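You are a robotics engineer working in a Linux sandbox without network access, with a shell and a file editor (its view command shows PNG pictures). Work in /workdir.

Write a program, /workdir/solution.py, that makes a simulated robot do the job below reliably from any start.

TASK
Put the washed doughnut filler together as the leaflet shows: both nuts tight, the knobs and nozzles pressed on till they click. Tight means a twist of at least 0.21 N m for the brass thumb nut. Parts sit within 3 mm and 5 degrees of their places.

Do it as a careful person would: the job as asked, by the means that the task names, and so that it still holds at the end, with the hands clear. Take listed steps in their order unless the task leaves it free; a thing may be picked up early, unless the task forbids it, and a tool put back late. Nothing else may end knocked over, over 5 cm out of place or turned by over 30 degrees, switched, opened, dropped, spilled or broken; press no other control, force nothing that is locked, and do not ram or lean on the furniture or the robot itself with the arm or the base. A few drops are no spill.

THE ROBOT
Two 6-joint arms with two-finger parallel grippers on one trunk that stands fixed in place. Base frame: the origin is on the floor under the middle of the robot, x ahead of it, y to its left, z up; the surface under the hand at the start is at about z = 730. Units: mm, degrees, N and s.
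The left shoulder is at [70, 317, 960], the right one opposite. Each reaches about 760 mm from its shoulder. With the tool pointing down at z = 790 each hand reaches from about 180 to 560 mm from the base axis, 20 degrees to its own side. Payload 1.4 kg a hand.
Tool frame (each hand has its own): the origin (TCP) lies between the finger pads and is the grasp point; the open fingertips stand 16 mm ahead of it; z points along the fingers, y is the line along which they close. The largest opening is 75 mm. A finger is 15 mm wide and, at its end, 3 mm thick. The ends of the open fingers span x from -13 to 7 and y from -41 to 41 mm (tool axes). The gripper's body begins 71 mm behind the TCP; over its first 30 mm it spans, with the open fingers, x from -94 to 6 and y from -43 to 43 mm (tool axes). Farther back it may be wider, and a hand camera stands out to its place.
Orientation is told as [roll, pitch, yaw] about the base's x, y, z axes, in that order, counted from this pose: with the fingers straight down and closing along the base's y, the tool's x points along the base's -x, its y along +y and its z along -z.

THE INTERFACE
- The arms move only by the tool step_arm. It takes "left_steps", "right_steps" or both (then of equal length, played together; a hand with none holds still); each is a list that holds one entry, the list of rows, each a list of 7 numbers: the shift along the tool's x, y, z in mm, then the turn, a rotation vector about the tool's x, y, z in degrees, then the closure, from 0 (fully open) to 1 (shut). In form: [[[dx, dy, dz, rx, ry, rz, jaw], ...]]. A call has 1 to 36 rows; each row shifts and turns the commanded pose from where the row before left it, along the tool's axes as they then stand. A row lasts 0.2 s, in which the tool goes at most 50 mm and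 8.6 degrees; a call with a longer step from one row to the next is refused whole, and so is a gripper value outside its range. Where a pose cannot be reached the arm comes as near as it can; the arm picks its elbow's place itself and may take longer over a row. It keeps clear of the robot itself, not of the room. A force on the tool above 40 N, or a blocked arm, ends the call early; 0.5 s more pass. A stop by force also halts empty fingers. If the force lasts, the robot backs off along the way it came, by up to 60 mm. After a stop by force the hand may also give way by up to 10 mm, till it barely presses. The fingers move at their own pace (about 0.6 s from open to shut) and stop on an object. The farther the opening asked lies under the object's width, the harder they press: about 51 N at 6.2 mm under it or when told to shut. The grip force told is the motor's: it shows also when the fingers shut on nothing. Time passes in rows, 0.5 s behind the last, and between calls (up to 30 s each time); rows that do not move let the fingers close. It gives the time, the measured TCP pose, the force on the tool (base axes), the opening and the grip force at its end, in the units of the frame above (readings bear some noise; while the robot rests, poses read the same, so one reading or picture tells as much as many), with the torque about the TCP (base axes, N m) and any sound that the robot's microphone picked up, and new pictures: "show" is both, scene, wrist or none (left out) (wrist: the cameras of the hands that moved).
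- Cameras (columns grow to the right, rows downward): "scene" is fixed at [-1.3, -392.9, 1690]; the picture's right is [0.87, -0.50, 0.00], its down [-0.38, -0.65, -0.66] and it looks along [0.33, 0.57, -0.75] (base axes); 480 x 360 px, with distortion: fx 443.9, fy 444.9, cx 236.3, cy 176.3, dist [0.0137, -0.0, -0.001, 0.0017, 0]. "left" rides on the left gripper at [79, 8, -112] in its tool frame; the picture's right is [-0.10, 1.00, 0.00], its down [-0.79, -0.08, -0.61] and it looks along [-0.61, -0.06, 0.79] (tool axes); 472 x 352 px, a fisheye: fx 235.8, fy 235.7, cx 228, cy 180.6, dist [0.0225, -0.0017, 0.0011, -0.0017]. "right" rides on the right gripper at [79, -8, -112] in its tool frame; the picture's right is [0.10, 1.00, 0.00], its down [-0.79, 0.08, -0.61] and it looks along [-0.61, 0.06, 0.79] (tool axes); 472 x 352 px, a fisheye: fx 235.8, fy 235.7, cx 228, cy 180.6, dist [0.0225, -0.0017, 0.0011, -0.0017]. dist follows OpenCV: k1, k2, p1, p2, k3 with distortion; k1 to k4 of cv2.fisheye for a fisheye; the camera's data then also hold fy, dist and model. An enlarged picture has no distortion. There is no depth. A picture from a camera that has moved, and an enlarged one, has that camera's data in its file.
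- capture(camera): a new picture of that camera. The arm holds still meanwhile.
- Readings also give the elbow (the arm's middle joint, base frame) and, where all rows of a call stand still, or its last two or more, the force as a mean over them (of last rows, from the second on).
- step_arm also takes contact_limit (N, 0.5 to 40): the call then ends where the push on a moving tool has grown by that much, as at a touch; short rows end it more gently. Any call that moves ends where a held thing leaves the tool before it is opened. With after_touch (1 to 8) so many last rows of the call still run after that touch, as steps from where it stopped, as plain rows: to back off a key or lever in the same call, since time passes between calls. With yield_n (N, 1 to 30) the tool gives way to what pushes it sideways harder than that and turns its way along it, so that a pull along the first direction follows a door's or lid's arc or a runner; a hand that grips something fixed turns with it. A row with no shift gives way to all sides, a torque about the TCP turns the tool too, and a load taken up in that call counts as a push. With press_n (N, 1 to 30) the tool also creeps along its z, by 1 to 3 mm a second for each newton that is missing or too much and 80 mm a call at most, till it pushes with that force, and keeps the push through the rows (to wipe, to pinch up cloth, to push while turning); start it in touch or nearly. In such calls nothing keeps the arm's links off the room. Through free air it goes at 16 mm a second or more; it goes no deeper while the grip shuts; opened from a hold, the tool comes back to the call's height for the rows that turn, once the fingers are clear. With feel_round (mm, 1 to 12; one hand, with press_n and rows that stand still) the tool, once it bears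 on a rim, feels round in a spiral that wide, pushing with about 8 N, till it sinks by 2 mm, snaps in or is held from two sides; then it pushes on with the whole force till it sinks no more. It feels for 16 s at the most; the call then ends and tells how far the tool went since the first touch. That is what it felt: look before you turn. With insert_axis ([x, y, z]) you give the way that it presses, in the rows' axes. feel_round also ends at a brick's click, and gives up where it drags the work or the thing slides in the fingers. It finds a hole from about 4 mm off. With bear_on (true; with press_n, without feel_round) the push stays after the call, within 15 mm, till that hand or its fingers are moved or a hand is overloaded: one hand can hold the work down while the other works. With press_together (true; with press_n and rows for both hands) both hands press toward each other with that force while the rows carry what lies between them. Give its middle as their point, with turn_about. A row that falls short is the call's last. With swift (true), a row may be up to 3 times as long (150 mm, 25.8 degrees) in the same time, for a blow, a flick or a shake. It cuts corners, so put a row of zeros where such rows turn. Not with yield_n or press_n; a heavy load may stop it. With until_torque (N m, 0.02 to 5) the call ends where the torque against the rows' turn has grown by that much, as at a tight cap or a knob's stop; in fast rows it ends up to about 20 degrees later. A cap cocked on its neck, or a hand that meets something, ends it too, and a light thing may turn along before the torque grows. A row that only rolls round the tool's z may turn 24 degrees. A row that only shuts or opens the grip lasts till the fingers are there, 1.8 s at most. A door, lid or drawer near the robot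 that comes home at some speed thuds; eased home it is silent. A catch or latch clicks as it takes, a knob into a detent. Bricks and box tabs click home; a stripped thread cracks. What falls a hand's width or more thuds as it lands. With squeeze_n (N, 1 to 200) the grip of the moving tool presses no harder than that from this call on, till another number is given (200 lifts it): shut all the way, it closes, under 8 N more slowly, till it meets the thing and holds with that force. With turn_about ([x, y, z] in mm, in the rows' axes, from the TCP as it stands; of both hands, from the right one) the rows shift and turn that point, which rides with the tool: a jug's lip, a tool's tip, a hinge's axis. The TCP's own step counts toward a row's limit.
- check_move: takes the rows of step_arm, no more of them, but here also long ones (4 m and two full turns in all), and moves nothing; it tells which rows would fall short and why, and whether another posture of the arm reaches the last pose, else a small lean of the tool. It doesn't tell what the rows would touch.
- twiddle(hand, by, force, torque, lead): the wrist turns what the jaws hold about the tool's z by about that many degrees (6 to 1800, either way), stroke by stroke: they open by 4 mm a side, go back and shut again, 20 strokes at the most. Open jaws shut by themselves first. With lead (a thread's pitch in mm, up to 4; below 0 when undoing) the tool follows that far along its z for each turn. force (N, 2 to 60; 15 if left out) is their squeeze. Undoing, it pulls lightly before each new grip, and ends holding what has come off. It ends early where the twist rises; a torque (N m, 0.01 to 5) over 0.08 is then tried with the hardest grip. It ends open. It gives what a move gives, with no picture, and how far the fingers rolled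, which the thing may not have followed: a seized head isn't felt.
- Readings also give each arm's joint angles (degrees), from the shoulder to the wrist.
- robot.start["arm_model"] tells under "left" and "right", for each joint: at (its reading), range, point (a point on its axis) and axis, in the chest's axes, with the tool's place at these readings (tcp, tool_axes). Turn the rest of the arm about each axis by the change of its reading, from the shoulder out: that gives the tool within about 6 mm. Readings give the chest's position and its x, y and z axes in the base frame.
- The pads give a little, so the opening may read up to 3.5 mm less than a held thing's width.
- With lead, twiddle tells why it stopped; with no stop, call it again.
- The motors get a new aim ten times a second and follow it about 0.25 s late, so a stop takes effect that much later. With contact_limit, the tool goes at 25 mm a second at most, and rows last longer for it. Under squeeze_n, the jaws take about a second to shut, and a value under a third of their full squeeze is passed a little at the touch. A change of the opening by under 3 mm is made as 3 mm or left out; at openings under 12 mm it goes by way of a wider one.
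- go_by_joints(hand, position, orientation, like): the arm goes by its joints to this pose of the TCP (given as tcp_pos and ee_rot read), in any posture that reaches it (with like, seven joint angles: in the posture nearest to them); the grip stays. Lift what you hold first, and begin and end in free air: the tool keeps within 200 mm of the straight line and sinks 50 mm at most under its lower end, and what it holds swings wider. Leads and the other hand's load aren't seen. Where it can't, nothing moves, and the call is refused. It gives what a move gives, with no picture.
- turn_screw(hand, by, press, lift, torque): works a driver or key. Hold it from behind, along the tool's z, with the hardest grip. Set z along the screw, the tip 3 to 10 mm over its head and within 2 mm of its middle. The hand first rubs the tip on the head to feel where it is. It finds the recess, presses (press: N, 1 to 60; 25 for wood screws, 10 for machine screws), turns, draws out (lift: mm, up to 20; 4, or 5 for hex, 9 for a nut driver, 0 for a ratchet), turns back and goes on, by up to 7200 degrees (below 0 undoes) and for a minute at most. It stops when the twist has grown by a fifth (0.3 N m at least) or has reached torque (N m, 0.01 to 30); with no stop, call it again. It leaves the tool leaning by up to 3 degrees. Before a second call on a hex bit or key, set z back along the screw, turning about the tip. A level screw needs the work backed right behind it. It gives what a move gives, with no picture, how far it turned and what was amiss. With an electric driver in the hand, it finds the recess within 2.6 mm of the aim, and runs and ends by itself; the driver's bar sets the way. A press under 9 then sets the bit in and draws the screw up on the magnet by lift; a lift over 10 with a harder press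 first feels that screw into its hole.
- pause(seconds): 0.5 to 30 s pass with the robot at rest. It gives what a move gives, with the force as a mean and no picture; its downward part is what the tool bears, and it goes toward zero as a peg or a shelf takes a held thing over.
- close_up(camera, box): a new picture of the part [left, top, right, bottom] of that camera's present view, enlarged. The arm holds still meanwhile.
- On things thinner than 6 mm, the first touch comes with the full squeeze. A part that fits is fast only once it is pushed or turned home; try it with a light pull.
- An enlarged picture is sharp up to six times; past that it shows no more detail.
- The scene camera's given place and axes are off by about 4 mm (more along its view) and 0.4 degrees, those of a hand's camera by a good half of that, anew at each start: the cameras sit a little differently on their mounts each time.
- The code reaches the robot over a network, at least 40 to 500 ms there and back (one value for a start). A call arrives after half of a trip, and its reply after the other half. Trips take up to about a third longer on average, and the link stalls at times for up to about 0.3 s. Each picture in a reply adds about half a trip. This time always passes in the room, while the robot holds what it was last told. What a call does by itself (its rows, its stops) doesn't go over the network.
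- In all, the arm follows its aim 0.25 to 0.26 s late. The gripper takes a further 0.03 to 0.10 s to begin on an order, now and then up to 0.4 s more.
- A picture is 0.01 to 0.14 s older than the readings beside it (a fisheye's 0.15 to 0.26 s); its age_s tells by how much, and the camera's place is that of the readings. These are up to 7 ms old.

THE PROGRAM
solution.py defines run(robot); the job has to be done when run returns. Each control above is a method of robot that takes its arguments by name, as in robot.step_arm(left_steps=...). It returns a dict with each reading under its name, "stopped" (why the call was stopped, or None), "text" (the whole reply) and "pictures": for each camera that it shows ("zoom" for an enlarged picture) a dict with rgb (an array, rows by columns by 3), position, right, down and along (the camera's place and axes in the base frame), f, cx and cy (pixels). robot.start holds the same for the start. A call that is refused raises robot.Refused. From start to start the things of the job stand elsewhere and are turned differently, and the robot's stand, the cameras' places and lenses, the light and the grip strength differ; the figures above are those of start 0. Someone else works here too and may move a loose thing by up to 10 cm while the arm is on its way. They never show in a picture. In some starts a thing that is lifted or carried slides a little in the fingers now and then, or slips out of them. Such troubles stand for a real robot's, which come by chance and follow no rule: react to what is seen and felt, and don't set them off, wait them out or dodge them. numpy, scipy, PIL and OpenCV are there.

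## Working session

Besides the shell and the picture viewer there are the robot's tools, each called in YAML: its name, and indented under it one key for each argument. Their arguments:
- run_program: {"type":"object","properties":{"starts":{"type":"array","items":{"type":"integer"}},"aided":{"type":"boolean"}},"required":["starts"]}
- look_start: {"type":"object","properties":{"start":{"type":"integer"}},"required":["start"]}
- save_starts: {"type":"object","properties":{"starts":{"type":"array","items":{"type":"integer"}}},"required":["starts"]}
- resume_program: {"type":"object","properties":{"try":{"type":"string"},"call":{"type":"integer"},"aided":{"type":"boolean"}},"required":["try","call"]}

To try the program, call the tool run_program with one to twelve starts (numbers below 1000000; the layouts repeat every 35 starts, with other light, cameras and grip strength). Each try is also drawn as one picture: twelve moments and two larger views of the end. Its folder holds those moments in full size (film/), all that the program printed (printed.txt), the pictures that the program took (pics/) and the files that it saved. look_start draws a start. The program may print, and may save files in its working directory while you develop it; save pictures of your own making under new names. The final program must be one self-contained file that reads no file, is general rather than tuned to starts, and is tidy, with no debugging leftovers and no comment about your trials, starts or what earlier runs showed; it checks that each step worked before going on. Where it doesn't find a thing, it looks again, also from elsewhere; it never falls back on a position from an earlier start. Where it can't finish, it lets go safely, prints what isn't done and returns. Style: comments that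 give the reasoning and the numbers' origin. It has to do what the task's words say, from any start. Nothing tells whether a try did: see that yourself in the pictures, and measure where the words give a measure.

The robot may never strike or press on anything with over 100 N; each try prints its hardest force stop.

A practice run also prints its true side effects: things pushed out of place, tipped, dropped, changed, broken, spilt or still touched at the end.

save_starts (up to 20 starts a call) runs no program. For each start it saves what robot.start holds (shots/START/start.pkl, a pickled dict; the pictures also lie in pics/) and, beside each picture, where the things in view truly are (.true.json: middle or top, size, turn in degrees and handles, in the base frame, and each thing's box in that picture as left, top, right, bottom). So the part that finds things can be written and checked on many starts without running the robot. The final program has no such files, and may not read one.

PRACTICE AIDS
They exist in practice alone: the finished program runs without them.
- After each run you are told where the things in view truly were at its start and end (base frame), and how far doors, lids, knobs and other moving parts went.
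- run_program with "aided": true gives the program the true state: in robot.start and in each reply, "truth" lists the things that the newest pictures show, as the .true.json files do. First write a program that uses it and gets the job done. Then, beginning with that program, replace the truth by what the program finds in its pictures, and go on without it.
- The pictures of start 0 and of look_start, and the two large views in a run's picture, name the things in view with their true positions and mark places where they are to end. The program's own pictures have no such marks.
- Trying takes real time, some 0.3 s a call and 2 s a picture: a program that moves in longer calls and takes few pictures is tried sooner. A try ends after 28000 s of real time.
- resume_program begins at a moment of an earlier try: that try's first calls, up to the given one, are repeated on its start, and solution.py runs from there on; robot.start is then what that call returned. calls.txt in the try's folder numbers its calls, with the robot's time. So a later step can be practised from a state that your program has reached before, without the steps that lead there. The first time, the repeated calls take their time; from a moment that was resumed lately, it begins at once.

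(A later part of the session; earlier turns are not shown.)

```bash
cd /workdir; ls; wc -l src/*.py dev/*.py tmp/*.py; cat src/a_math.py src/b_shape.py
```

```text
dev
pics
runs
shots
solution.py
src
start0
tmp
tools.py
   89 src/a_math.py
  137 src/b_shape.py
  167 src/c_parts.py
  134 src/d_view.py
  164 src/e_scene.py
  105 src/f_arm.py
  138 src/g_search.py
   92 dev/base.py
   27 dev/core.py
   43 dev/dims.py
   88 dev/fit0.py
   23 dev/fix0.py
   22 dev/load.py
   39 tmp/ba1.py
   60 tmp/ba2.py
   83 tmp/ba3.py
   45 tmp/fing.py
    9 tmp/k.py
   48 tmp/t1.py
   30 tmp/t2.py
   36 tmp/t3.py
   22 tmp/v.py
 1601 total
import copy
import itertools

import cv2
import numpy as np
from scipy.spatial.transform import Rotation

# ---------------------------------------------------------------------------------------------
# Poses are 4 x 4 matrices, in mm; every helper also takes stacks of them.
# ---------------------------------------------------------------------------------------------
X, Y, Z = np.eye(3)


def norm(v):
    return np.linalg.norm(v, axis=-1)


def unit(v):
    v = np.asarray(v, float)
    return v / (norm(v)[..., None] + 1e-12)


def shift(v):
    v = np.asarray(v, float)
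    pose = np.tile(np.eye(4), v.shape[:-1] + (1, 1))
    pose[..., :3, 3] = v
    return pose


def turn(axis, degrees=1.0):
    """A turn about an axis through the origin; a rotation vector in degrees will do alone."""
    vector = np.asarray(axis, float) * np.asarray(degrees, float)[..., None]
    pose = shift(0 * vector)
    matrices = Rotation.from_rotvec(vector.reshape(-1, 3), degrees=True).as_matrix()
    pose[..., :3, :3] = matrices.reshape(vector.shape + (3,))
    return pose


def turn_of(pose):
    """The rotation vector of a pose, in degrees."""
    vectors = Rotation.from_matrix(pose[..., :3, :3].reshape(-1, 3, 3)).as_rotvec(degrees=True)
    return vectors.reshape(pose.shape[:-2] + (3,))


def place_of(pose):
    return pose[..., :3, 3]


def inverse(pose):
    return np.linalg.inv(pose)


def apply(pose, points):
    """Rows of points, carried by a pose (or by each of a stack)."""
    return points @ np.swapaxes(pose[..., :3, :3], -1, -2) + pose[..., None, :3, 3]


def nudge(pose, twist, about):
    """The pose after a shift twist[:3] and a turn twist[3:] about a point, in base axes."""
    return shift(about + twist[..., :3]) @ turn(twist[..., 3:]) @ shift(-about) @ pose


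def twist_between(start, end, about):
    """The twist that nudges `start` into `end`."""
    step = end @ inverse(start)
    return np.concatenate([apply(step, about[None])[..., 0, :] - about, turn_of(step)], -1)


def between(start, end, shares):
    """Poses on the straight way from one pose to another."""
    shares = np.asarray(shares, float)[..., None]
    about = place_of(start)
    return nudge(start, shares * twist_between(start, end, about), about)


def angle(a, b):
    return np.degrees(np.arccos(np.clip((unit(a) * unit(b)).sum(-1), -1, 1)))


def swing(a, b):
    """The least turn that takes direction a to direction b."""
    axis = np.cross(a, b)
    return turn(unit(axis + 1e-9 * np.cross(a, [0.6, 0.8, 0.1])), angle(a, b))


def lattice(*ranges):
    return np.array(list(itertools.product(*ranges)), float)


# ---------------------------------------------------------------------------------------------
# Shapes: what a thing fills (for clearance and sight lines) and which edges it shows.
# ---------------------------------------------------------------------------------------------
class Shape:
    """Boxes and cylinders, with samples (point, tangent) along the edges worth looking for."""

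    def __init__(self, step=5.0, side_step=None):
        self.step, self.side_step = step, side_step or step
        self.solids = []   # (frame, half sizes, is a cylinder along the frame's z)
        self.cones = []    # (frame, r0, z0, r1, z1): round faces, whose outline depends on the view
        self.edges = np.zeros((0, 6))
        self.radius = 0    # of a ball

    def line(self, a, b):
        a, b = np.array(a, float), np.array(b, float)
        count = max(2, int(norm(b - a) / self.step))
        shares = np.linspace(0.06, 0.94, count)[:, None]   # corners are rounded
        self.add_edges(np.eye(4), a + shares * (b - a), np.tile(unit(b - a), (count, 1)))

    def ring(self, centre, radius, frame=np.eye(4), count=None):
        around = circle(count or max(12, int(8 * radius / self.step)))
        self.add_edges(frame, np.array(centre) + radius * around, np.cross(Z, around))

    def add_edges(self, frame, points, tangents):
        rows = np.hstack([apply(frame, points), tangents @ frame[:3, :3].T])
        self.edges = np.vstack([self.edges, rows])

    def box(self, xs, ys, zs, rims=(), corners=False, frame=np.eye(4)):
        """A box; `rims` are the heights at which its outline counts as an edge."""
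        low, high = np.array([xs, ys, zs], float).T
        self.solids.append((frame @ shift((low + high) / 2), (high - low) / 2, False))
        for z in rims:
            for i in (0, 1):
                self.line((xs[0], ys[i], z), (xs[1], ys[i], z))
                self.line((xs[i], ys[0], z), (xs[i], ys[1], z))
        if corners:
            for x, y in itertools.product(xs, ys):
                self.line((x, y, zs[0]), (x, y, zs[1]))

    def lathe(self, sections, rings=(), frame=np.eye(4)):
        """A round thing along the frame's z: sections (r0, z0, r1, z1) and edge rings (r, z)."""
        for r0, z0, r1, z1 in sections:
            r = (r0 + r1) / 2
            self.solids.append((frame @ shift((z0 + z1) / 2 * Z), np.array([r, r, (z1 - z0) / 2]), True))
            self.cones.append((frame, r0, z0, r1, z1))
        for r, z in rings:
            self.ring(z * Z, r, frame)

    def outline(self, pose, eye):
        """Points and tangents of all edges, hidden or not, at a pose (or a stack) from the eye."""
        stack = pose.shape[:-2]
        eye = apply(inverse(pose), eye[None])
        points = [np.broadcast_to(self.edges[:, :3], stack + (len(self.edges), 3))]
        tangents = [np.broadcast_to(self.edges[:, 3:], points[0].shape)]
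        for frame, r0, z0, r1, z1 in self.cones:
            local = apply(inverse(frame), eye)
            # The sight line grazes a cone along the two generators at this angle from the eye.
            level = r0 + (r1 - r0) / (z1 - z0) * (local[..., 2] - z0)
            graze = np.arccos(np.clip(level / (norm(local[..., :2]) + 1e-6), -1, 1))
            shares = np.linspace(0.1, 0.9, max(2, int((z1 - z0) / self.side_step)))[:, None]
            for side in (-1, 1):
                a = np.arctan2(local[..., 1], local[..., 0]) + side * graze
                out = np.stack([np.cos(a), np.sin(a), 0 * a], -1)
                along = (r1 - r0) * out + (z1 - z0) * Z
                points.append(apply(frame, r0 * out + z0 * Z + shares * along))
                tangents.append(np.broadcast_to(unit(along) @ frame[:3, :3].T, points[-1].shape))
        if self.radius:
            sight, share = unit(eye), self.radius / norm(eye)[..., None]
            across = unit(np.cross(sight, [0.01, 1, 0]))
            around = circle(24)
            out = around[:, :1] * across + around[:, 1:2] * np.cross(sight, across)
            points.append(self.radius * (share * sight + np.sqrt(np.abs(1 - share ** 2)) * out))
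            tangents.append(np.cross(sight, out))
        return (apply(pose, np.concatenate(points, -2)),
                np.concatenate(tangents, -2) @ np.swapaxes(pose[..., :3, :3], -1, -2))

    @property
    def skin(self):
        """Points well inside the shape, at which a picture should have its colour."""
        spots = np.vstack([0.55 * np.eye(3), -0.55 * np.eye(3)])
        return np.concatenate([apply(frame, spots * half) for frame, half, _ in self.solids])

    def solids_at(self, pose):
        return [(pose @ frame, half, is_round) for frame, half, is_round in self.solids]


def circle(count):
    a = np.arange(count) * 2 * np.pi / count
    return np.stack([np.cos(a), np.sin(a), 0 * a], 1)


def gap(solids, points, reach=30.0):
    """Each point's distance from the nearest solid: below 0 inside, `reach` at the most."""
    flat = points.reshape(-1, 3)
    x, y, z = np.ascontiguousarray(flat.T, np.float32)
    spans = [(c.min() - reach, c.max() + reach) for c in (x, y, z)]
    result = np.full(len(flat), reach)
    for frame, half, is_round in solids:
        middle, size = place_of(frame), np.abs(frame[:3, :3]) @ half
        if any(m + s < low or m - s > high for m, s, (low, high) in zip(middle, size, spans)):
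            continue
        low, high = np.float32(middle - size - reach), np.float32(middle + size + reach)
        near = np.flatnonzero((z < high[2]) & (z > low[2]) & (x < high[0]) & (x > low[0])
                              & (y < high[1]) & (y > low[1]))
        local = np.abs((flat[near] - middle) @ frame[:3, :3])
        over = local - half
        if is_round:
            over = np.stack([norm(local[:, :2]) - half[0], over[:, 2]], 1)
        result[near] = np.minimum(result[near], norm(np.maximum(over, 0)) + np.minimum(over.max(1), 0))
    return result.reshape(points.shape[:-1])


def in_sight(solids, points, eye, skin=0.7):
    """Which points the eye sees. Solids lose a thin skin, so that their own edges show."""
    flat = points.reshape(-1, 3)
    seen = np.ones(len(flat), bool)
    rays = unit(flat - eye)
    for frame, half, is_round in solids:
        to_middle = place_of(frame) - eye
        near = np.flatnonzero(seen & (rays @ to_middle > np.sqrt(max(0, to_middle @ to_middle - half @ half)))
                              if to_middle @ to_middle > half @ half else seen)
        if not len(near):
            continue
        start = -to_middle @ frame[:3, :3]
        way = (flat[near] - eye) @ frame[:3, :3] + 1e-9
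        inner = np.maximum(half - skin, 0.1)
        a, b = (-inner - start) / way, (inner - start) / way
        enter, leave = np.minimum(a, b).max(1), np.maximum(a, b).min(1)
        if is_round:
            square = (way[:, :2] ** 2).sum(1)
            middle = -(way[:, :2] @ start[:2]) / square
            root = np.sqrt(np.maximum(middle ** 2 - (start[:2] @ start[:2] - inner[0] ** 2) / square, 0))
            enter, leave = np.maximum(enter, middle - root), np.minimum(leave, middle + root)
        seen[near] = ~((enter < leave) & (enter < 1) & (leave > 0))
    return seen.reshape(points.shape[:-1])
```

```bash
cd /workdir; cat src/c_parts.py src/d_view.py
```

```text
# ---------------------------------------------------------------------------------------------
# The kit. Sizes are the parts' own, in mm, measured in pictures; where they lie is looked up.
# The body's and the trays' origins lie on the bench, x pointing away from the robot.
# ---------------------------------------------------------------------------------------------
BENCH = 730.0
ROW = (0.0, 55.0, -55.0)     # seats, spigots, holes and pockets all come at this pitch
STUDS = (102.0, -102.0)
# Colours as shares of red, green and blue, with the bench as white.
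GREY, RED, BRASS, BLUE = (0.33, 0.33, 0.34), (0.68, 0.16, 0.16), (0.53, 0.39, 0.08), (0.15, 0.32, 0.53)


def body_shape():
    shape = Shape()
    top, front = P(75.0, 'H'), P(32.8, 'bx')
    shape.box((-front, front), (-P(120.3, 'by'), P(120.3, 'by')), (P(32.0, 'bz'), top), [top], True)
    shape.line((-front, -120, P(32.0, 'bz')), (-front, 120, P(32.0, 'bz')))
    foot = P(6.3, 'baz')
    shape.box((P(-38.5, 'bax0'), P(121.0, 'bax1')), (-P(130.0, 'bay'), P(130.0, 'bay')), (0, foot), [foot])
    shape.box((-26, 106), (-100, 100), (6, 32))                        # red plinth
    shape.box((30, 116), (-76, 76), (30, 110))                         # hopper
    rim = P(135.5, 'hz')
    shape.box((P(55.0, 'hx0'), P(119.0, 'hx1')), (-P(82.7, 'hy'), P(82.7, 'hy')), (100, rim), [rim])
    for y in ROW:
        shape.ring((0, y, top), P(19.2, 'sr'))
        flange, pin, face, tip = P(11.0, 'flr'), P(5.0, 'sgr'), P(37.0, 'flx'), P(51.0, 'sgx')
        shape.lathe([(flange, front, flange, face), (pin, face, pin, tip)],
                    [(flange, face), (P(3.7, 'sgtr'), P(52.6, 'sgt'))],
                    shift((0, y, P(50.6, 'sgz'))) @ turn(Y, -90))
    for y in STUDS:
        shank, thread = P(3.3, 'str'), P(4.0, 'thr')
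        shape.lathe([(shank, top, shank, 136), (thread, 136, thread, 151)], [(3.4, P(152.0, 'stz'))], shift(y * Y))
    return shape


def deep_tray_shape():
    shape = Shape(7)
    top = P(20.0, 'lz')
    shape.box((P(-85.2, 'lx0'), P(205.3, 'lx1')), (-P(87.5, 'ly'), P(87.5, 'ly')), (0, top), [0.8, top])
    for y in ROW:
        shape.ring((P(-60.0, 'lhx'), y, top), P(6.9, 'lhr'))
        shape.ring((P(75.0, 'lpx'), y, top), P(20.0, 'lpr'))
    return shape


def flat_tray_shape():
    shape = Shape(7)
    top = P(11.7, 'rz')
    shape.box((P(-140.0, 'rx0'), P(140.5, 'rx1')), (P(-86.2, 'ry0'), P(154.6, 'ry1')), (0, top), [0.8, top])
    return shape


def leaflet_shape():
    """The leaflet on its stand, leaning back by 30 degrees: its outline and printed grid."""
    shape, lean = Shape(12), turn(Y, 30)
    shape.box((0, 20), (-214, 214), (0, 306), frame=lean)
    lines = [((-213, z), (213, z)) for z in (3, 100, 188, 276, 305)]
    lines += [((y, low), (y, 276)) for y, low in ((213, 3), (101.5, 12), (0, 100), (-101.5, 100), (-213, 3))]
    for ends in lines:
        shape.line(*apply(lean, np.array([(0, y, z) for y, z in ends])))
    return shape


def room_shape():
    """What stands round the body, which is bolted to the bench: bench, walls, the other kit."""
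    shape = Shape(12)
    shape.box((-225, 500), (-1100, 560), (-40, 0))
    shape.line((-225, -450, 0), (-225, 540, 0))
    shape.box((-800, 500), (550, 600), (-40, 800))
    shape.box((480, 530), (-1100, 560), (-40, 800))
    shape.box((-180, 400), (-1000, -465), (0, 25))
    shape.box((-150, 400), (-1000, -480), (0, 90))
    return shape


# The loose parts have their origin in their middle and their z upward as they are put on.
def ball_shape():
    shape = Shape()
    shape.radius = 9.5
    shape.lathe([(6.5, -6.5, 6.5, 6.5)])
    shape.cones = []
    return shape


def barrel_shape():
    """The wall mirrors the bench and hardly shows, so most samples go to the rim and the hole."""
    shape = Shape(5, 6)
    shape.lathe([(18, -30, 18, 30)])
    for r, z, count in (P(17.8, 'bor'), 29.6, 24), (P(14.5, 'bir'), 30, 40), (18, -29.5, 20), (P(5.5, 'bhr'), -30, 20):
        shape.ring(z * Z, r, count=count)
    return shape


def nut_shape():
    shape = Shape(3)
    shape.lathe([(14.4, -3, 14.4, 8), (8, -8, 8, -3)],
                [(14.4, 8), (14.4, -3), (4.3, 8), (7.5, -8), (4.5, -8)])
    return shape


def piston_shape():
    shape = Shape(4)
    r, shoulder, stem = P(13.5, 'pr'), P(36.0, 'ptz'), P(3.7, 'psr')
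    shape.lathe([(r, -59.5, r, shoulder), (stem, shoulder, stem, 58)],
                [(r, shoulder), (P(2.6, 'ptr'), 59.5), (r, -58.5)])
    return shape


def knob_shape():
    shape = Shape(3)
    shape.lathe([(P(10.8, 'kr0'), -12.5, P(10.8, 'kr0'), 2), (P(11.8, 'kr'), 2, P(11.8, 'kr'), 9), (12, 9, 8, 12.5)],
                [(P(10.8, 'kr0'), P(-11.2, 'kbz')), (P(11.8, 'kr'), P(9.0, 'kz'))])
    return shape


def nozzle_shape():
    shape = Shape(4)
    r, tube, neck, cone = P(11.0, 'nr'), P(3.8, 'ntr'), P(-5.2, 'nc2'), P(-13.0, 'nc')
    shape.lathe([(r, -35, r, cone), (r, cone, tube, neck), (tube, neck, tube, 32)],
                [(r, P(-34.7, 'nb')), (3, P(35.0, 'nt'))])
    return shape


def slab_shape(width, length, holes):
    shape = Shape()
    shape.box((-width / 2, width / 2), (-length / 2, length / 2), (-6, 6), [-5.7, 5.7])
    for y, r in holes:
        shape.ring((0, y, 6), r)
    return shape


class Kind:
    """A sort of part: shape, colour, the poses that look the same, and the ways it can rest."""

    def __init__(self, name, shape, colour, size, is_round=True):
        self.name, self.shape, self.colour, self.size = name, shape, np.array(colour), np.array(size, float)
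        self.is_round = is_round
        self.spins = turn(Z, np.arange(0, 360, 15 if is_round else 180))
        self.rests = [np.eye(4)] if shape.radius else [np.eye(4), turn(X, 180), turn(Y, 90)]

    def height(self, pose):
        """How far the part's middle is above its lowest point."""
        up = np.abs(pose[2, :3])
        if self.shape.radius:
            return self.shape.radius
        return (np.hypot(*up[:2]) * self.size[0] + up[2] * self.size[2] if self.is_round else up @ self.size) / 2


BODY, LEAFLET, ROOM = body_shape(), leaflet_shape(), room_shape()
DEEP_TRAY, FLAT_TRAY = deep_tray_shape(), flat_tray_shape()
BALL = Kind("ball", ball_shape(), RED, (19, 19, 19))
BARREL = Kind("barrel", barrel_shape(), GREY, (36, 36, 60))
NUT = Kind("nut", nut_shape(), BRASS, (28, 28, 16))
PISTON = Kind("piston", piston_shape(), GREY, (27, 27, 119))
KNOB = Kind("knob", knob_shape(), GREY, (24, 24, 25))
NOZZLE = Kind("nozzle", nozzle_shape(), GREY, (22, 22, 70))
PLATE = Kind("plate", slab_shape(50, 236, [(y, P(14.4, 'ph')) for y in ROW] + [(y, P(4.8, 'phr')) for y in STUDS]),
             GREY, (50, 236, 12), False)
BAR = Kind("bar", slab_shape(26, 150, [(y, P(4.8, 'bh')) for y in ROW]), RED, (26, 150, 12), False)

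# What each tray is made to hold, and where.
DEEP_TRAY_HOLDS = ([(KNOB, shift((0, y, 32.5))) for y in ROW]
                   + [(PISTON, shift((165, y, 65.5))) for y in ROW])
FLAT_TRAY_HOLDS = ([(PLATE, shift((0, 0, 30)) @ turn(Z, 90)), (BAR, shift((0, -68, 30)) @ turn(Z, 90))]
                   + [(NOZZLE, shift((x, y, 20)) @ turn(Y, -90))
                      for x, y in ((-93.3, 74), (-93.3, 129), (41.7, 129))])


# ---------------------------------------------------------------------------------------------
# Pictures
# ---------------------------------------------------------------------------------------------
class View:
    """One picture, and the frame of the camera that took it."""

    def __init__(self, picture, camera, blinds, white=None):
        self.camera, self.pose = camera, camera.pose
        self.focal = np.array([picture["f"], picture.get("fy", picture["f"])], np.float32)
        self.centre = np.array([picture["cx"], picture["cy"]], np.float32)
        self.fisheye = picture["dist"] if picture.get("model") == "fisheye" else None
        rgb = cv2.GaussianBlur(picture["rgb"].astype(np.float32), (0, 0), 0.7)
        self.white = white_of(rgb) if white is None else white
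        self.image = np.clip(rgb * (130 / self.white), 0, 255).astype(np.uint8)
        self.grain = 0.4 + 1.5 * np.percentile(norm(np.diff(rgb[::3], axis=1) * 130 / self.white), 35) / 3 ** 0.5
        self.clear = np.zeros(rgb.shape[:2], np.uint8)
        self.clear[4:-4, 4:-4] = 1
        if self.fisheye is not None:   # the lens leaves the corners black, from 1.15 f on
            self.clear &= norm(np.indices(self.clear.shape).T - self.centre[::-1]).T < 1.13 * self.focal[0]
        for corners in blinds:
            hull = cv2.convexHull(np.clip(self.project(corners), -3000, 3000).astype(np.int32))
            cv2.fillConvexPoly(self.clear, hull, 0)
        self.clear = cv2.erode(self.clear, np.ones((5, 5), np.uint8))
        self.fresh, self.maps = self.clear, {}

    def kept(self, outlines):
        """The view for a later search, blind to the edges that known things account for."""
        view = copy.copy(self)
        view.camera, view.maps, view.fresh = Frame(None, self.pose), {}, self.clear.copy()
        for points, tangents, step in outlines:
            ends = self.project(points[:, None] + 0.6 * step * tangents[:, None] * [[-1], [1]])
            cv2.polylines(view.fresh, np.round(ends).astype(np.int32), False, 0, 4)
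        return view

    @property
    def eye(self):
        return place_of(self.pose)

    def project(self, points):
        local = (points - self.eye.astype(points.dtype)) @ self.pose[:3, :3].astype(points.dtype)
        if self.fisheye is None:
            scale = 1 / np.maximum(local[..., 2], 1e-3)
        else:
            off_axis = np.hypot(local[..., 0], local[..., 1]) + 1e-6
            theta = np.arctan2(off_axis, local[..., 2])
            k1, k2, k3, k4 = map(float, self.fisheye)
            square = np.minimum(theta * theta, 1.5)
            scale = theta * (1 + square * (k1 + square * (k2 + square * (k3 + square * k4)))) / off_axis
        return local[..., :2] * scale[..., None] * self.focal + self.centre

    def cell(self, pixels):
        """Row and column of the nearest pixel; outside the picture, of its (masked) border."""
        height, width = self.clear.shape
        return (np.clip(pixels[..., 1] + 0.5, 0, height - 1).astype(int),
                np.clip(pixels[..., 0] + 0.5, 0, width - 1).astype(int))

    def shows(self, points):
        return self.clear[self.cell(self.project(points))] > 0

    def tint(self, points, colour):
        """How like a colour the picture is at these points, from 0 to 1."""
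        rgb = self.image[self.cell(self.project(points))] + 3.0
        return np.exp(-0.5 * (norm(rgb / rgb.sum(-1, keepdims=True) - colour) / 0.13) ** 2)

    def lines(self, points, tangents):
        """Where edge samples show: pixels, and unit vectors along and across the edge."""
        pixels = self.project(points)
        along = unit(self.project(points + 0.1 * tangents) - pixels)
        return pixels, along, along[..., ::-1] * [-1, 1]

    def edges_near(self, lines, doubt):
        """For each sample, how far across it the likeliest edge lies (px) and its weight (0 to 1)."""
        pixels, along, across = lines
        half = int(min(26, 2.5 * doubt.max() + 3))
        steps = np.arange(-half, half + 1.0)
        spots = np.float32(pixels[:, None] + steps[:, None] * across[:, None])
        picture = self.image.astype(np.float32)
        before, middle, after = (cv2.remap(picture, spots + np.float32(side * along[:, None]), None,
                                           cv2.INTER_LINEAR, borderMode=cv2.BORDER_REPLICATE)
                                 for side in (-1.5, 0, 1.5))
        profile = (before + middle + after) / 3
        # Grey levels per pixel across the edge, less what an edge of another direction would add.
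        slope = (norm(profile[:, 2:] - profile[:, :-2]) / 2 - 0.2 * norm(after - before)[:, 1:-1]) / 3 ** 0.5
        left, here, right = slope[:, :-2], slope[:, 1:-1], slope[:, 2:]
        peaks = here * (here >= left) * (here >= right)
        steps = steps[2:-2]
        best = np.argmax(np.minimum(peaks, 12) * np.exp(-0.5 * (steps / doubt[:, None]) ** 2), 1)
        left, here, right, peak = (a[np.arange(len(best)), best] for a in (left, here, right, peaks))
        miss = steps[best] + np.clip(0.5 * (left - right) / (left - 2 * here + right - 1e-6), -0.5, 0.5)
        return miss, self.strength(peak) / (1 + (miss / (0.8 * doubt)) ** 2) ** 2

    def strength(self, slope):
        """0 for a slope that the picture's grain may give, 1 for one that is surely an edge."""
        return np.clip((slope - self.grain) / (1 + self.grain), 0, 1)

    def edge_maps(self, slack):
        """For each of 8 directions: is there such an edge within `slack` px, beyond chance?"""
        if slack not in self.maps:
            dx, dy = (cv2.Sobel(self.image, cv2.CV_32F, 1 - i, i, scale=1 / 8) for i in (0, 1))
            xx, xy, yy = ((a * b).mean(2) for a, b in ((dx, dx), (dx, dy), (dy, dy)))
            layers = []
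            for a in np.arange(8) * np.pi / 8:
                square = np.abs(xx * np.cos(a) ** 2 + xy * np.sin(2 * a) + yy * np.sin(a) ** 2)
                slope = np.sqrt(square) - 2 * np.sqrt(np.abs(xx + yy - square))
                layer = np.float32(self.strength(slope) * self.fresh)
                layer = cv2.dilate(layer, np.ones((2 * slack - 1,) * 2, np.uint8))
                layers.append(cv2.GaussianBlur(layer, (0, 0), 0.6 * slack))
            layers = np.array(layers)
            self.maps[slack] = np.int8(100 * (layers - 0.7 * layers.mean(0)))
        return self.maps[slack]

    def busy(self, points):
        """How much unexplained edge there is within some 10 px of each point."""
        if "busy" not in self.maps:
            self.maps["busy"] = cv2.blur(self.edge_maps(2).max(0).clip(0).astype(np.uint8), (21, 21))
        return self.maps["busy"][self.cell(self.project(points))] / 100

    def votes(self, points, tangents, offsets, slack):
        """The summed edge evidence for an outline at each of many offsets, and the samples' count."""
        across = self.lines(points, tangents)[2]
        layer = np.round(np.arctan2(across[:, 1], across[:, 0]) * 8 / np.pi).astype(int) % 8
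        row, column = self.cell(self.project(np.float32(points) + np.float32(offsets[:, None])))
        clear = self.fresh[row, column]
        return (self.edge_maps(slack)[layer, row, column] * clear).sum(1) / 100, clear.sum(1)


def white_of(rgb):
    """The bench's colour: that of the bright and nearly grey pixels."""
    pixels = rgb[::4, ::4].reshape(-1, 3)
    pixels = pixels[np.ptp(pixels, axis=1) < 0.22 * pixels.max(1)]
    bright = pixels.sum(1)
    return np.median(pixels[bright > 0.6 * np.percentile(bright, 90)], 0) + 1
```

```bash
cd /workdir; cat src/e_scene.py src/f_arm.py
```

```text
# ---------------------------------------------------------------------------------------------
# What is where. The arms' links, the cameras and all things form a tree of frames whose small
# errors are the state of one Kalman filter; each picture corrects them by the edges it shows.
# ---------------------------------------------------------------------------------------------
class Frame:
    """A pose within a parent: a known motion (a joint, say), then a part that is estimated."""

    def __init__(self, parent, local, slot=None, shape=None):
        self.parent, self.local, self.slot, self.shape = parent, local, slot, shape
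        self.motion = np.eye(4)
        self.pivot = place_of(local).copy()

    @property
    def base(self):
        return self.parent.pose @ self.motion if self.parent else self.motion

    @property
    def pose(self):
        return self.base @ self.local


class Scene:
    SIZE = 6 * 52

    def __init__(self):
        self.frames = []
        self.cov = np.zeros((self.SIZE, self.SIZE))
        self.things = []     # the frames that fill space

    def add(self, parent, local, doubt, shape=None):
        start = 6 * len(self.frames)
        self.frames.append(Frame(parent, local, slice(start, start + 6), shape))
        self.reset(self.frames[-1], parent, local, doubt)
        return self.frames[-1]

    def reset(self, frame, parent, local, doubt, pivot=None):
        """Start a frame afresh; doubt is along and about the parent's axes, in mm and degrees."""
        frame.parent, frame.local = parent, local
        frame.pivot = place_of(local).copy() if pivot is None else pivot
        self.cov[frame.slot] = self.cov[:, frame.slot] = 0
        self.loosen(frame, doubt)

    def loosen(self, frame, doubt):
        self.cov[frame.slot, frame.slot] += np.diag(np.square(doubt))

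    def fade(self, frame, share, doubt):
        """Keep only a share of what is known of an error that is `doubt` in size."""
        frame.local = between(np.eye(4), frame.local, share)
        self.cov[frame.slot] *= share
        self.cov[:, frame.slot] *= share
        self.loosen(frame, np.multiply(doubt, np.sqrt(1 - share ** 2)))

    def save(self):
        return self.cov.copy(), [(f, f.parent, f.local, f.pivot) for f in self.frames]

    def restore(self, state):
        self.cov = state[0].copy()
        for frame, parent, local, pivot in state[1]:
            frame.parent, frame.local, frame.pivot = parent, local, pivot

    def solids(self, without=()):
        return [s for thing in self.things if thing not in without for s in thing.shape.solids_at(thing.pose)]

    def lever(self, frame, about):
        """The matrix that turns the state into this frame's twist about a point."""
        matrix = np.zeros((6, self.SIZE))
        while frame:
            if frame.slot:
                base = frame.base
                axes, arm = base[:3, :3], about - apply(base, frame.pivot[None])[0]
                block = matrix[:, frame.slot]
                block[:3, :3] = block[3:, 3:] = axes
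                block[:3, 3:] = np.radians(np.cross(axes.T, arm).T)
            frame = frame.parent
        return matrix

    def samples(self, view, things, solids):
        """For each thing, which of its edge samples the view should show."""
        points = [thing.shape.outline(thing.pose, view.eye)[0] for thing in things]
        joined = np.concatenate(points)
        seen = view.shows(joined)
        seen[seen] = in_sight(solids, joined[seen], view.eye)
        return np.split(seen, np.cumsum([len(p) for p in points])[:-1])

    def first_guess(self, things, view):
        """The state that explains the sideways shift at which the things' edges match best."""
        masks = self.samples(view, things, self.solids())
        points, tangents = (np.concatenate(a)[np.concatenate(masks)][::3]
                            for a in zip(*[thing.shape.outline(thing.pose, view.eye) for thing in things]))
        if len(points) < 20:
            return np.zeros(self.SIZE)
        about = points.mean(0)
        across = np.linalg.svd(unit(about - view.eye)[None])[2][1:]
        row = across @ (self.lever(things[0], about) - self.lever(view.camera, about))[:3]
        cov = row @ self.cov @ row.T + 0.3 * np.eye(2)
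        shifts = lattice(*[np.linspace(-4, 4, 21)] * 2)
        shifts = shifts[norm(shifts) <= 4] @ np.linalg.cholesky(cov).T
        votes = view.votes(points, tangents, shifts @ across, 2)[0]
        return self.cov @ row.T @ np.linalg.solve(cov, shifts[np.argmax(votes)])

    def fit(self, things, views, rounds=5, widest=10.0, guess=None):
        """Correct the state by the things' edges. Gives each thing's (matched, expected) samples.

        The search for an edge is as wide as the filter's doubt at first, and narrows each round.
        """
        start = np.array([frame.local for frame in self.frames])
        pivots = np.array([frame.pivot for frame in self.frames])

        def move_to(state):
            for frame, local in zip(self.frames, nudge(start, state.reshape(-1, 6)[:len(start)], pivots)):
                frame.local = local
            for view in views:
                view.pose = view.camera.pose
            return state

        offset = move_to(np.zeros(self.SIZE) if guess is None else guess)
        others = self.solids(things)
        for count in range(rounds):
            tally = {thing: np.zeros(2) for thing in things}
            if count % 3 == 0:
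                solids = others + [s for thing in things for s in thing.shape.solids_at(thing.pose)]
                seen = [self.samples(view, things, solids) for view in views]
            rows, misses = [np.zeros((1, self.SIZE))], [np.zeros(1)]
            for view, masks in zip(views, seen):
                for thing, mask in zip(things, masks):
                    if mask.sum() >= 4:
                        width = max(0, 1 - count / (rounds - 2))
                        row, miss, matched = self.measure(view, thing, mask, widest, width)
                        rows.append(row)
                        misses.append(miss)
                        tally[thing] += matched
            rows, misses = np.concatenate(rows), np.concatenate(misses)
            spread = self.cov @ rows.T
            gain = np.linalg.solve(rows @ spread + np.eye(len(rows)), spread.T).T
            offset = move_to(gain @ (misses + rows @ offset))
        self.cov -= gain @ spread.T
        self.cov = (self.cov + self.cov.T) / 2
        return tally

    def measure(self, view, thing, mask, widest, width):
        """One thing's edges in one view, boiled down to six equations of unit variance."""
        points, tangents = (a[mask] for a in thing.shape.outline(thing.pose, view.eye))
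        lines = view.lines(points, tangents)
        moved = view.project(points[:, None] + 0.1 * np.eye(3)) - lines[0][:, None]
        per_mm = (moved * lines[2][:, None]).sum(2) / 0.1
        about = points.mean(0)
        jacobian = np.hstack([per_mm, np.radians(np.cross(points - about, per_mm))])
        lever = self.lever(thing, about) - self.lever(view.camera, about)
        spread = np.sqrt(((jacobian @ (lever @ self.cov @ lever.T)) * jacobian).sum(1).clip(0))
        # In the end an edge may be off by a pixel, or by the 0.4 mm that the shapes are true to.
        least = np.hypot(1.0, 0.4 * norm(per_mm))
        doubt = least * np.maximum(1, np.minimum(1.3 * spread, widest) / least) ** width
        miss, weight = view.edges_near(lines, doubt)
        scale = 0.6 * np.sqrt(weight) / doubt    # neighbouring samples share their errors
        packed = np.linalg.qr(np.column_stack([jacobian, miss]) * scale[:, None], mode="r")[:6]
        fresh = view.fresh[view.cell(lines[0])]
        return packed[:, :6] @ lever, packed[:, 6], (weight @ fresh, fresh.sum())

    def kept(self, view, things):
        outlines = [(*(a[mask] for a in thing.shape.outline(thing.pose, view.eye)), thing.shape.step)
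                    for thing, mask in zip(things, self.samples(view, things, self.solids()))]
        return view.kept(outlines)


# ---------------------------------------------------------------------------------------------
# An arm
# ---------------------------------------------------------------------------------------------
DOWN = np.diag([-1.0, 1, -1, 1])    # the tool with its fingers straight down
# From robot.start["arm_model"]: the way to each joint, its axis, and the way on to the TCP.
LINKS = shift([(0, 0, 0), (20, 0, 0), (0, 0, 264), (245, 0, 60), (0, 0, -74), (0, 0, 0)])
AXES = np.array([Z, Y, Y, Y, X, Z])
FLANGE = shift((-44, 0, -166.3)) @ DOWN
# The joints' ranges, counted from those links, less 4 degrees for the readings' errors.
LOWEST, HIGHEST = np.array([[-140, -84, -62, -174, -84, -114], [140, 114, 81, -6, 84, 114]])
# A finger from its tip backward: z, how far it reaches toward -x, and how thick it is.
FINGER = np.array([(16, -8.5, 2.8), (11, -12.5, 3.7), (6, -16, 4.5), (0, -20.5, 5.5), (-7, -27, 6.7),
                   (-15, -34, 8.7), (-25, -43, 13), (-36, -56, 18), (-49, -85, 22), (-62, -92, 22)])


def finger_shape(side):
    """The outline that a finger shows its camera; y counts from the finger's inner face."""
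    shape = Shape(2.5)
    inner = [(3, 0.15, 16), (-8, 0.15, 16), (-19, 0.15, 1.5), (-42, 1.6, -24.5)]
    outer = [(4.5, 2.8, 16), (5, 7.6, -12.5), (4.2, 17.3, -37)]
    for corners in np.array(inner) * [1, side, 1], np.array(outer) * [1, side, 1]:
        for a, b in zip(corners, corners[1:]):
            shape.line(a, b)
    shape.line((3.7, 0.5 * side, 16), (3.7, 2.3 * side, 16))
    return shape


def joints_of(poses, shoulder):
    """Joint angles for tool poses, as the motors would read them; NaN where out of reach."""
    wrist = apply(poses, np.array([[-44, 0, -166.3]]))[..., 0, :] - shoulder
    swivel = np.degrees(np.arctan2(wrist[..., 1], wrist[..., 0]))
    axes = turn(Z, -swivel) @ poses @ DOWN
    pitch = np.arctan2(axes[..., 0, 2], axes[..., 2, 2])
    out = norm(wrist[..., :2]) - 20 + 74 * np.sin(pitch)
    up = wrist[..., 2] + 74 * np.cos(pitch)
    forearm = np.hypot(245, 60)
    cosine = (out ** 2 + up ** 2 - 264 ** 2 - forearm ** 2) / (2 * 264 * forearm)
    bend = np.arccos(np.where(np.abs(cosine) < 1, cosine, np.nan))
    lean = np.arctan2(out, up) - np.arctan2(forearm * np.sin(bend), 264 + forearm * np.cos(bend))
    elbow = bend + np.arctan2(60, 245) - np.pi / 2
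    angles = [lean, elbow, pitch - lean - elbow, np.arcsin(np.clip(-axes[..., 1, 2], -1, 1)),
              np.arctan2(axes[..., 1, 0], axes[..., 1, 1])]
    return np.stack([swivel, *np.degrees(angles)], -1)


class Arm:
    # What is left of the readings' error once the joints' offsets are known. It changes over
    # some 100 mm of travel.
    WOBBLE = (0.7, 0.7, 0.7, 0.17, 0.17, 0.17)

    def __init__(self, robot, scene, side):
        self.robot, self.scene, self.side = robot, scene, side
        self.shoulder = np.array([60.0, 300 if side == "left" else -300, 960])
        # Each joint reads up to a few degrees wrong, and the whole arm sags a little.
        self.foot = scene.add(None, np.eye(4), (2, 2, 1, 0.7, 0.7, 0))
        self.foot.motion = shift(self.shoulder)
        self.links = []
        for axis in AXES:
            doubt = np.concatenate([[0.6] * 3, 0.25 + 1.4 * axis])
            self.links.append(scene.add(([self.foot] + self.links)[-1], np.eye(4), doubt))
        self.flange = scene.add(self.links[-1], np.eye(4), (2.5, 2.5, 2.5, 0.3, 0.3, 1.5))
        self.flange.motion = FLANGE
        self.hand = scene.add(self.flange, np.eye(4), self.WOBBLE)
        self.fingers = [Frame(self.hand, np.eye(4), None, finger_shape(side)) for side in (1, -1)]
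        self.reading = None
        self.read(robot.start)
        picture = robot.start["pictures"][side]
        mount = shift(picture["position"])
        mount[:3, :3] = Rotation.from_matrix(np.transpose([picture[k] for k in ("right", "down", "along")])).as_matrix()
        self.camera = scene.add(self.hand, inverse(self.reading) @ mount, (2, 2, 2, 0.25, 0.25, 0.25))

    def read(self, reply):
        """Take in a reply's readings."""
        self.reply, before = reply, self.reading
        self.reading = shift(reply[self.side + "_tcp_pos"])
        angles = Rotation.from_euler("xyz", reply[self.side + "_ee_rot"], degrees=True)
        self.reading[:3, :3] = angles.as_matrix() @ DOWN[:3, :3]
        self.joints = joints_of(self.reading, self.shoulder)
        self.opening = reply[self.side + "_grip_width"]
        for link, motion in zip(self.links, LINKS @ turn(AXES, self.joints)):
            link.motion = motion
        for finger, side in zip(self.fingers, (1, -1)):
            finger.motion = shift(side * self.opening / 2 * Y)
        if before is not None:
            travel = norm(twist_between(before, self.reading, place_of(before)) * [1, 1, 1, 3, 3, 3])
            self.scene.fade(self.hand, np.exp(-travel / 150), self.WOBBLE)

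    def chain(self, joints, true=True):
        """The poses of the six links and of the tool at these joint readings."""
        pose, poses = (self.foot.pose if true else self.foot.motion), []
        for i, link in enumerate(self.links):
            pose = pose @ LINKS[i] @ turn(AXES[i], joints[..., i]) @ (link.local if true else np.eye(4))
            poses.append(pose)
        return poses + [pose @ FLANGE @ (self.flange.local @ self.hand.local if true else np.eye(4))]

    def blinds(self, open_fingers=False):
        """The corners of the hand's parts that stand in its camera's view."""
        wide = self.opening / 2 + 20
        pieces = [np.vstack([lattice((-60, 7), (-wide, 0, wide), [-56]), lattice((-60, 15), (-45, 45), (-75, -130))])]
        if not open_fingers:
            corners = np.array([(x, y, z) for z, far, thick in FINGER for x in (far, 5) for y in (0, thick)])
            pieces += [(corners + self.opening / 2 * Y) * [1, side, 1] for side in (1, -1)]
        return [apply(self.hand.pose, piece) for piece in pieces]
```

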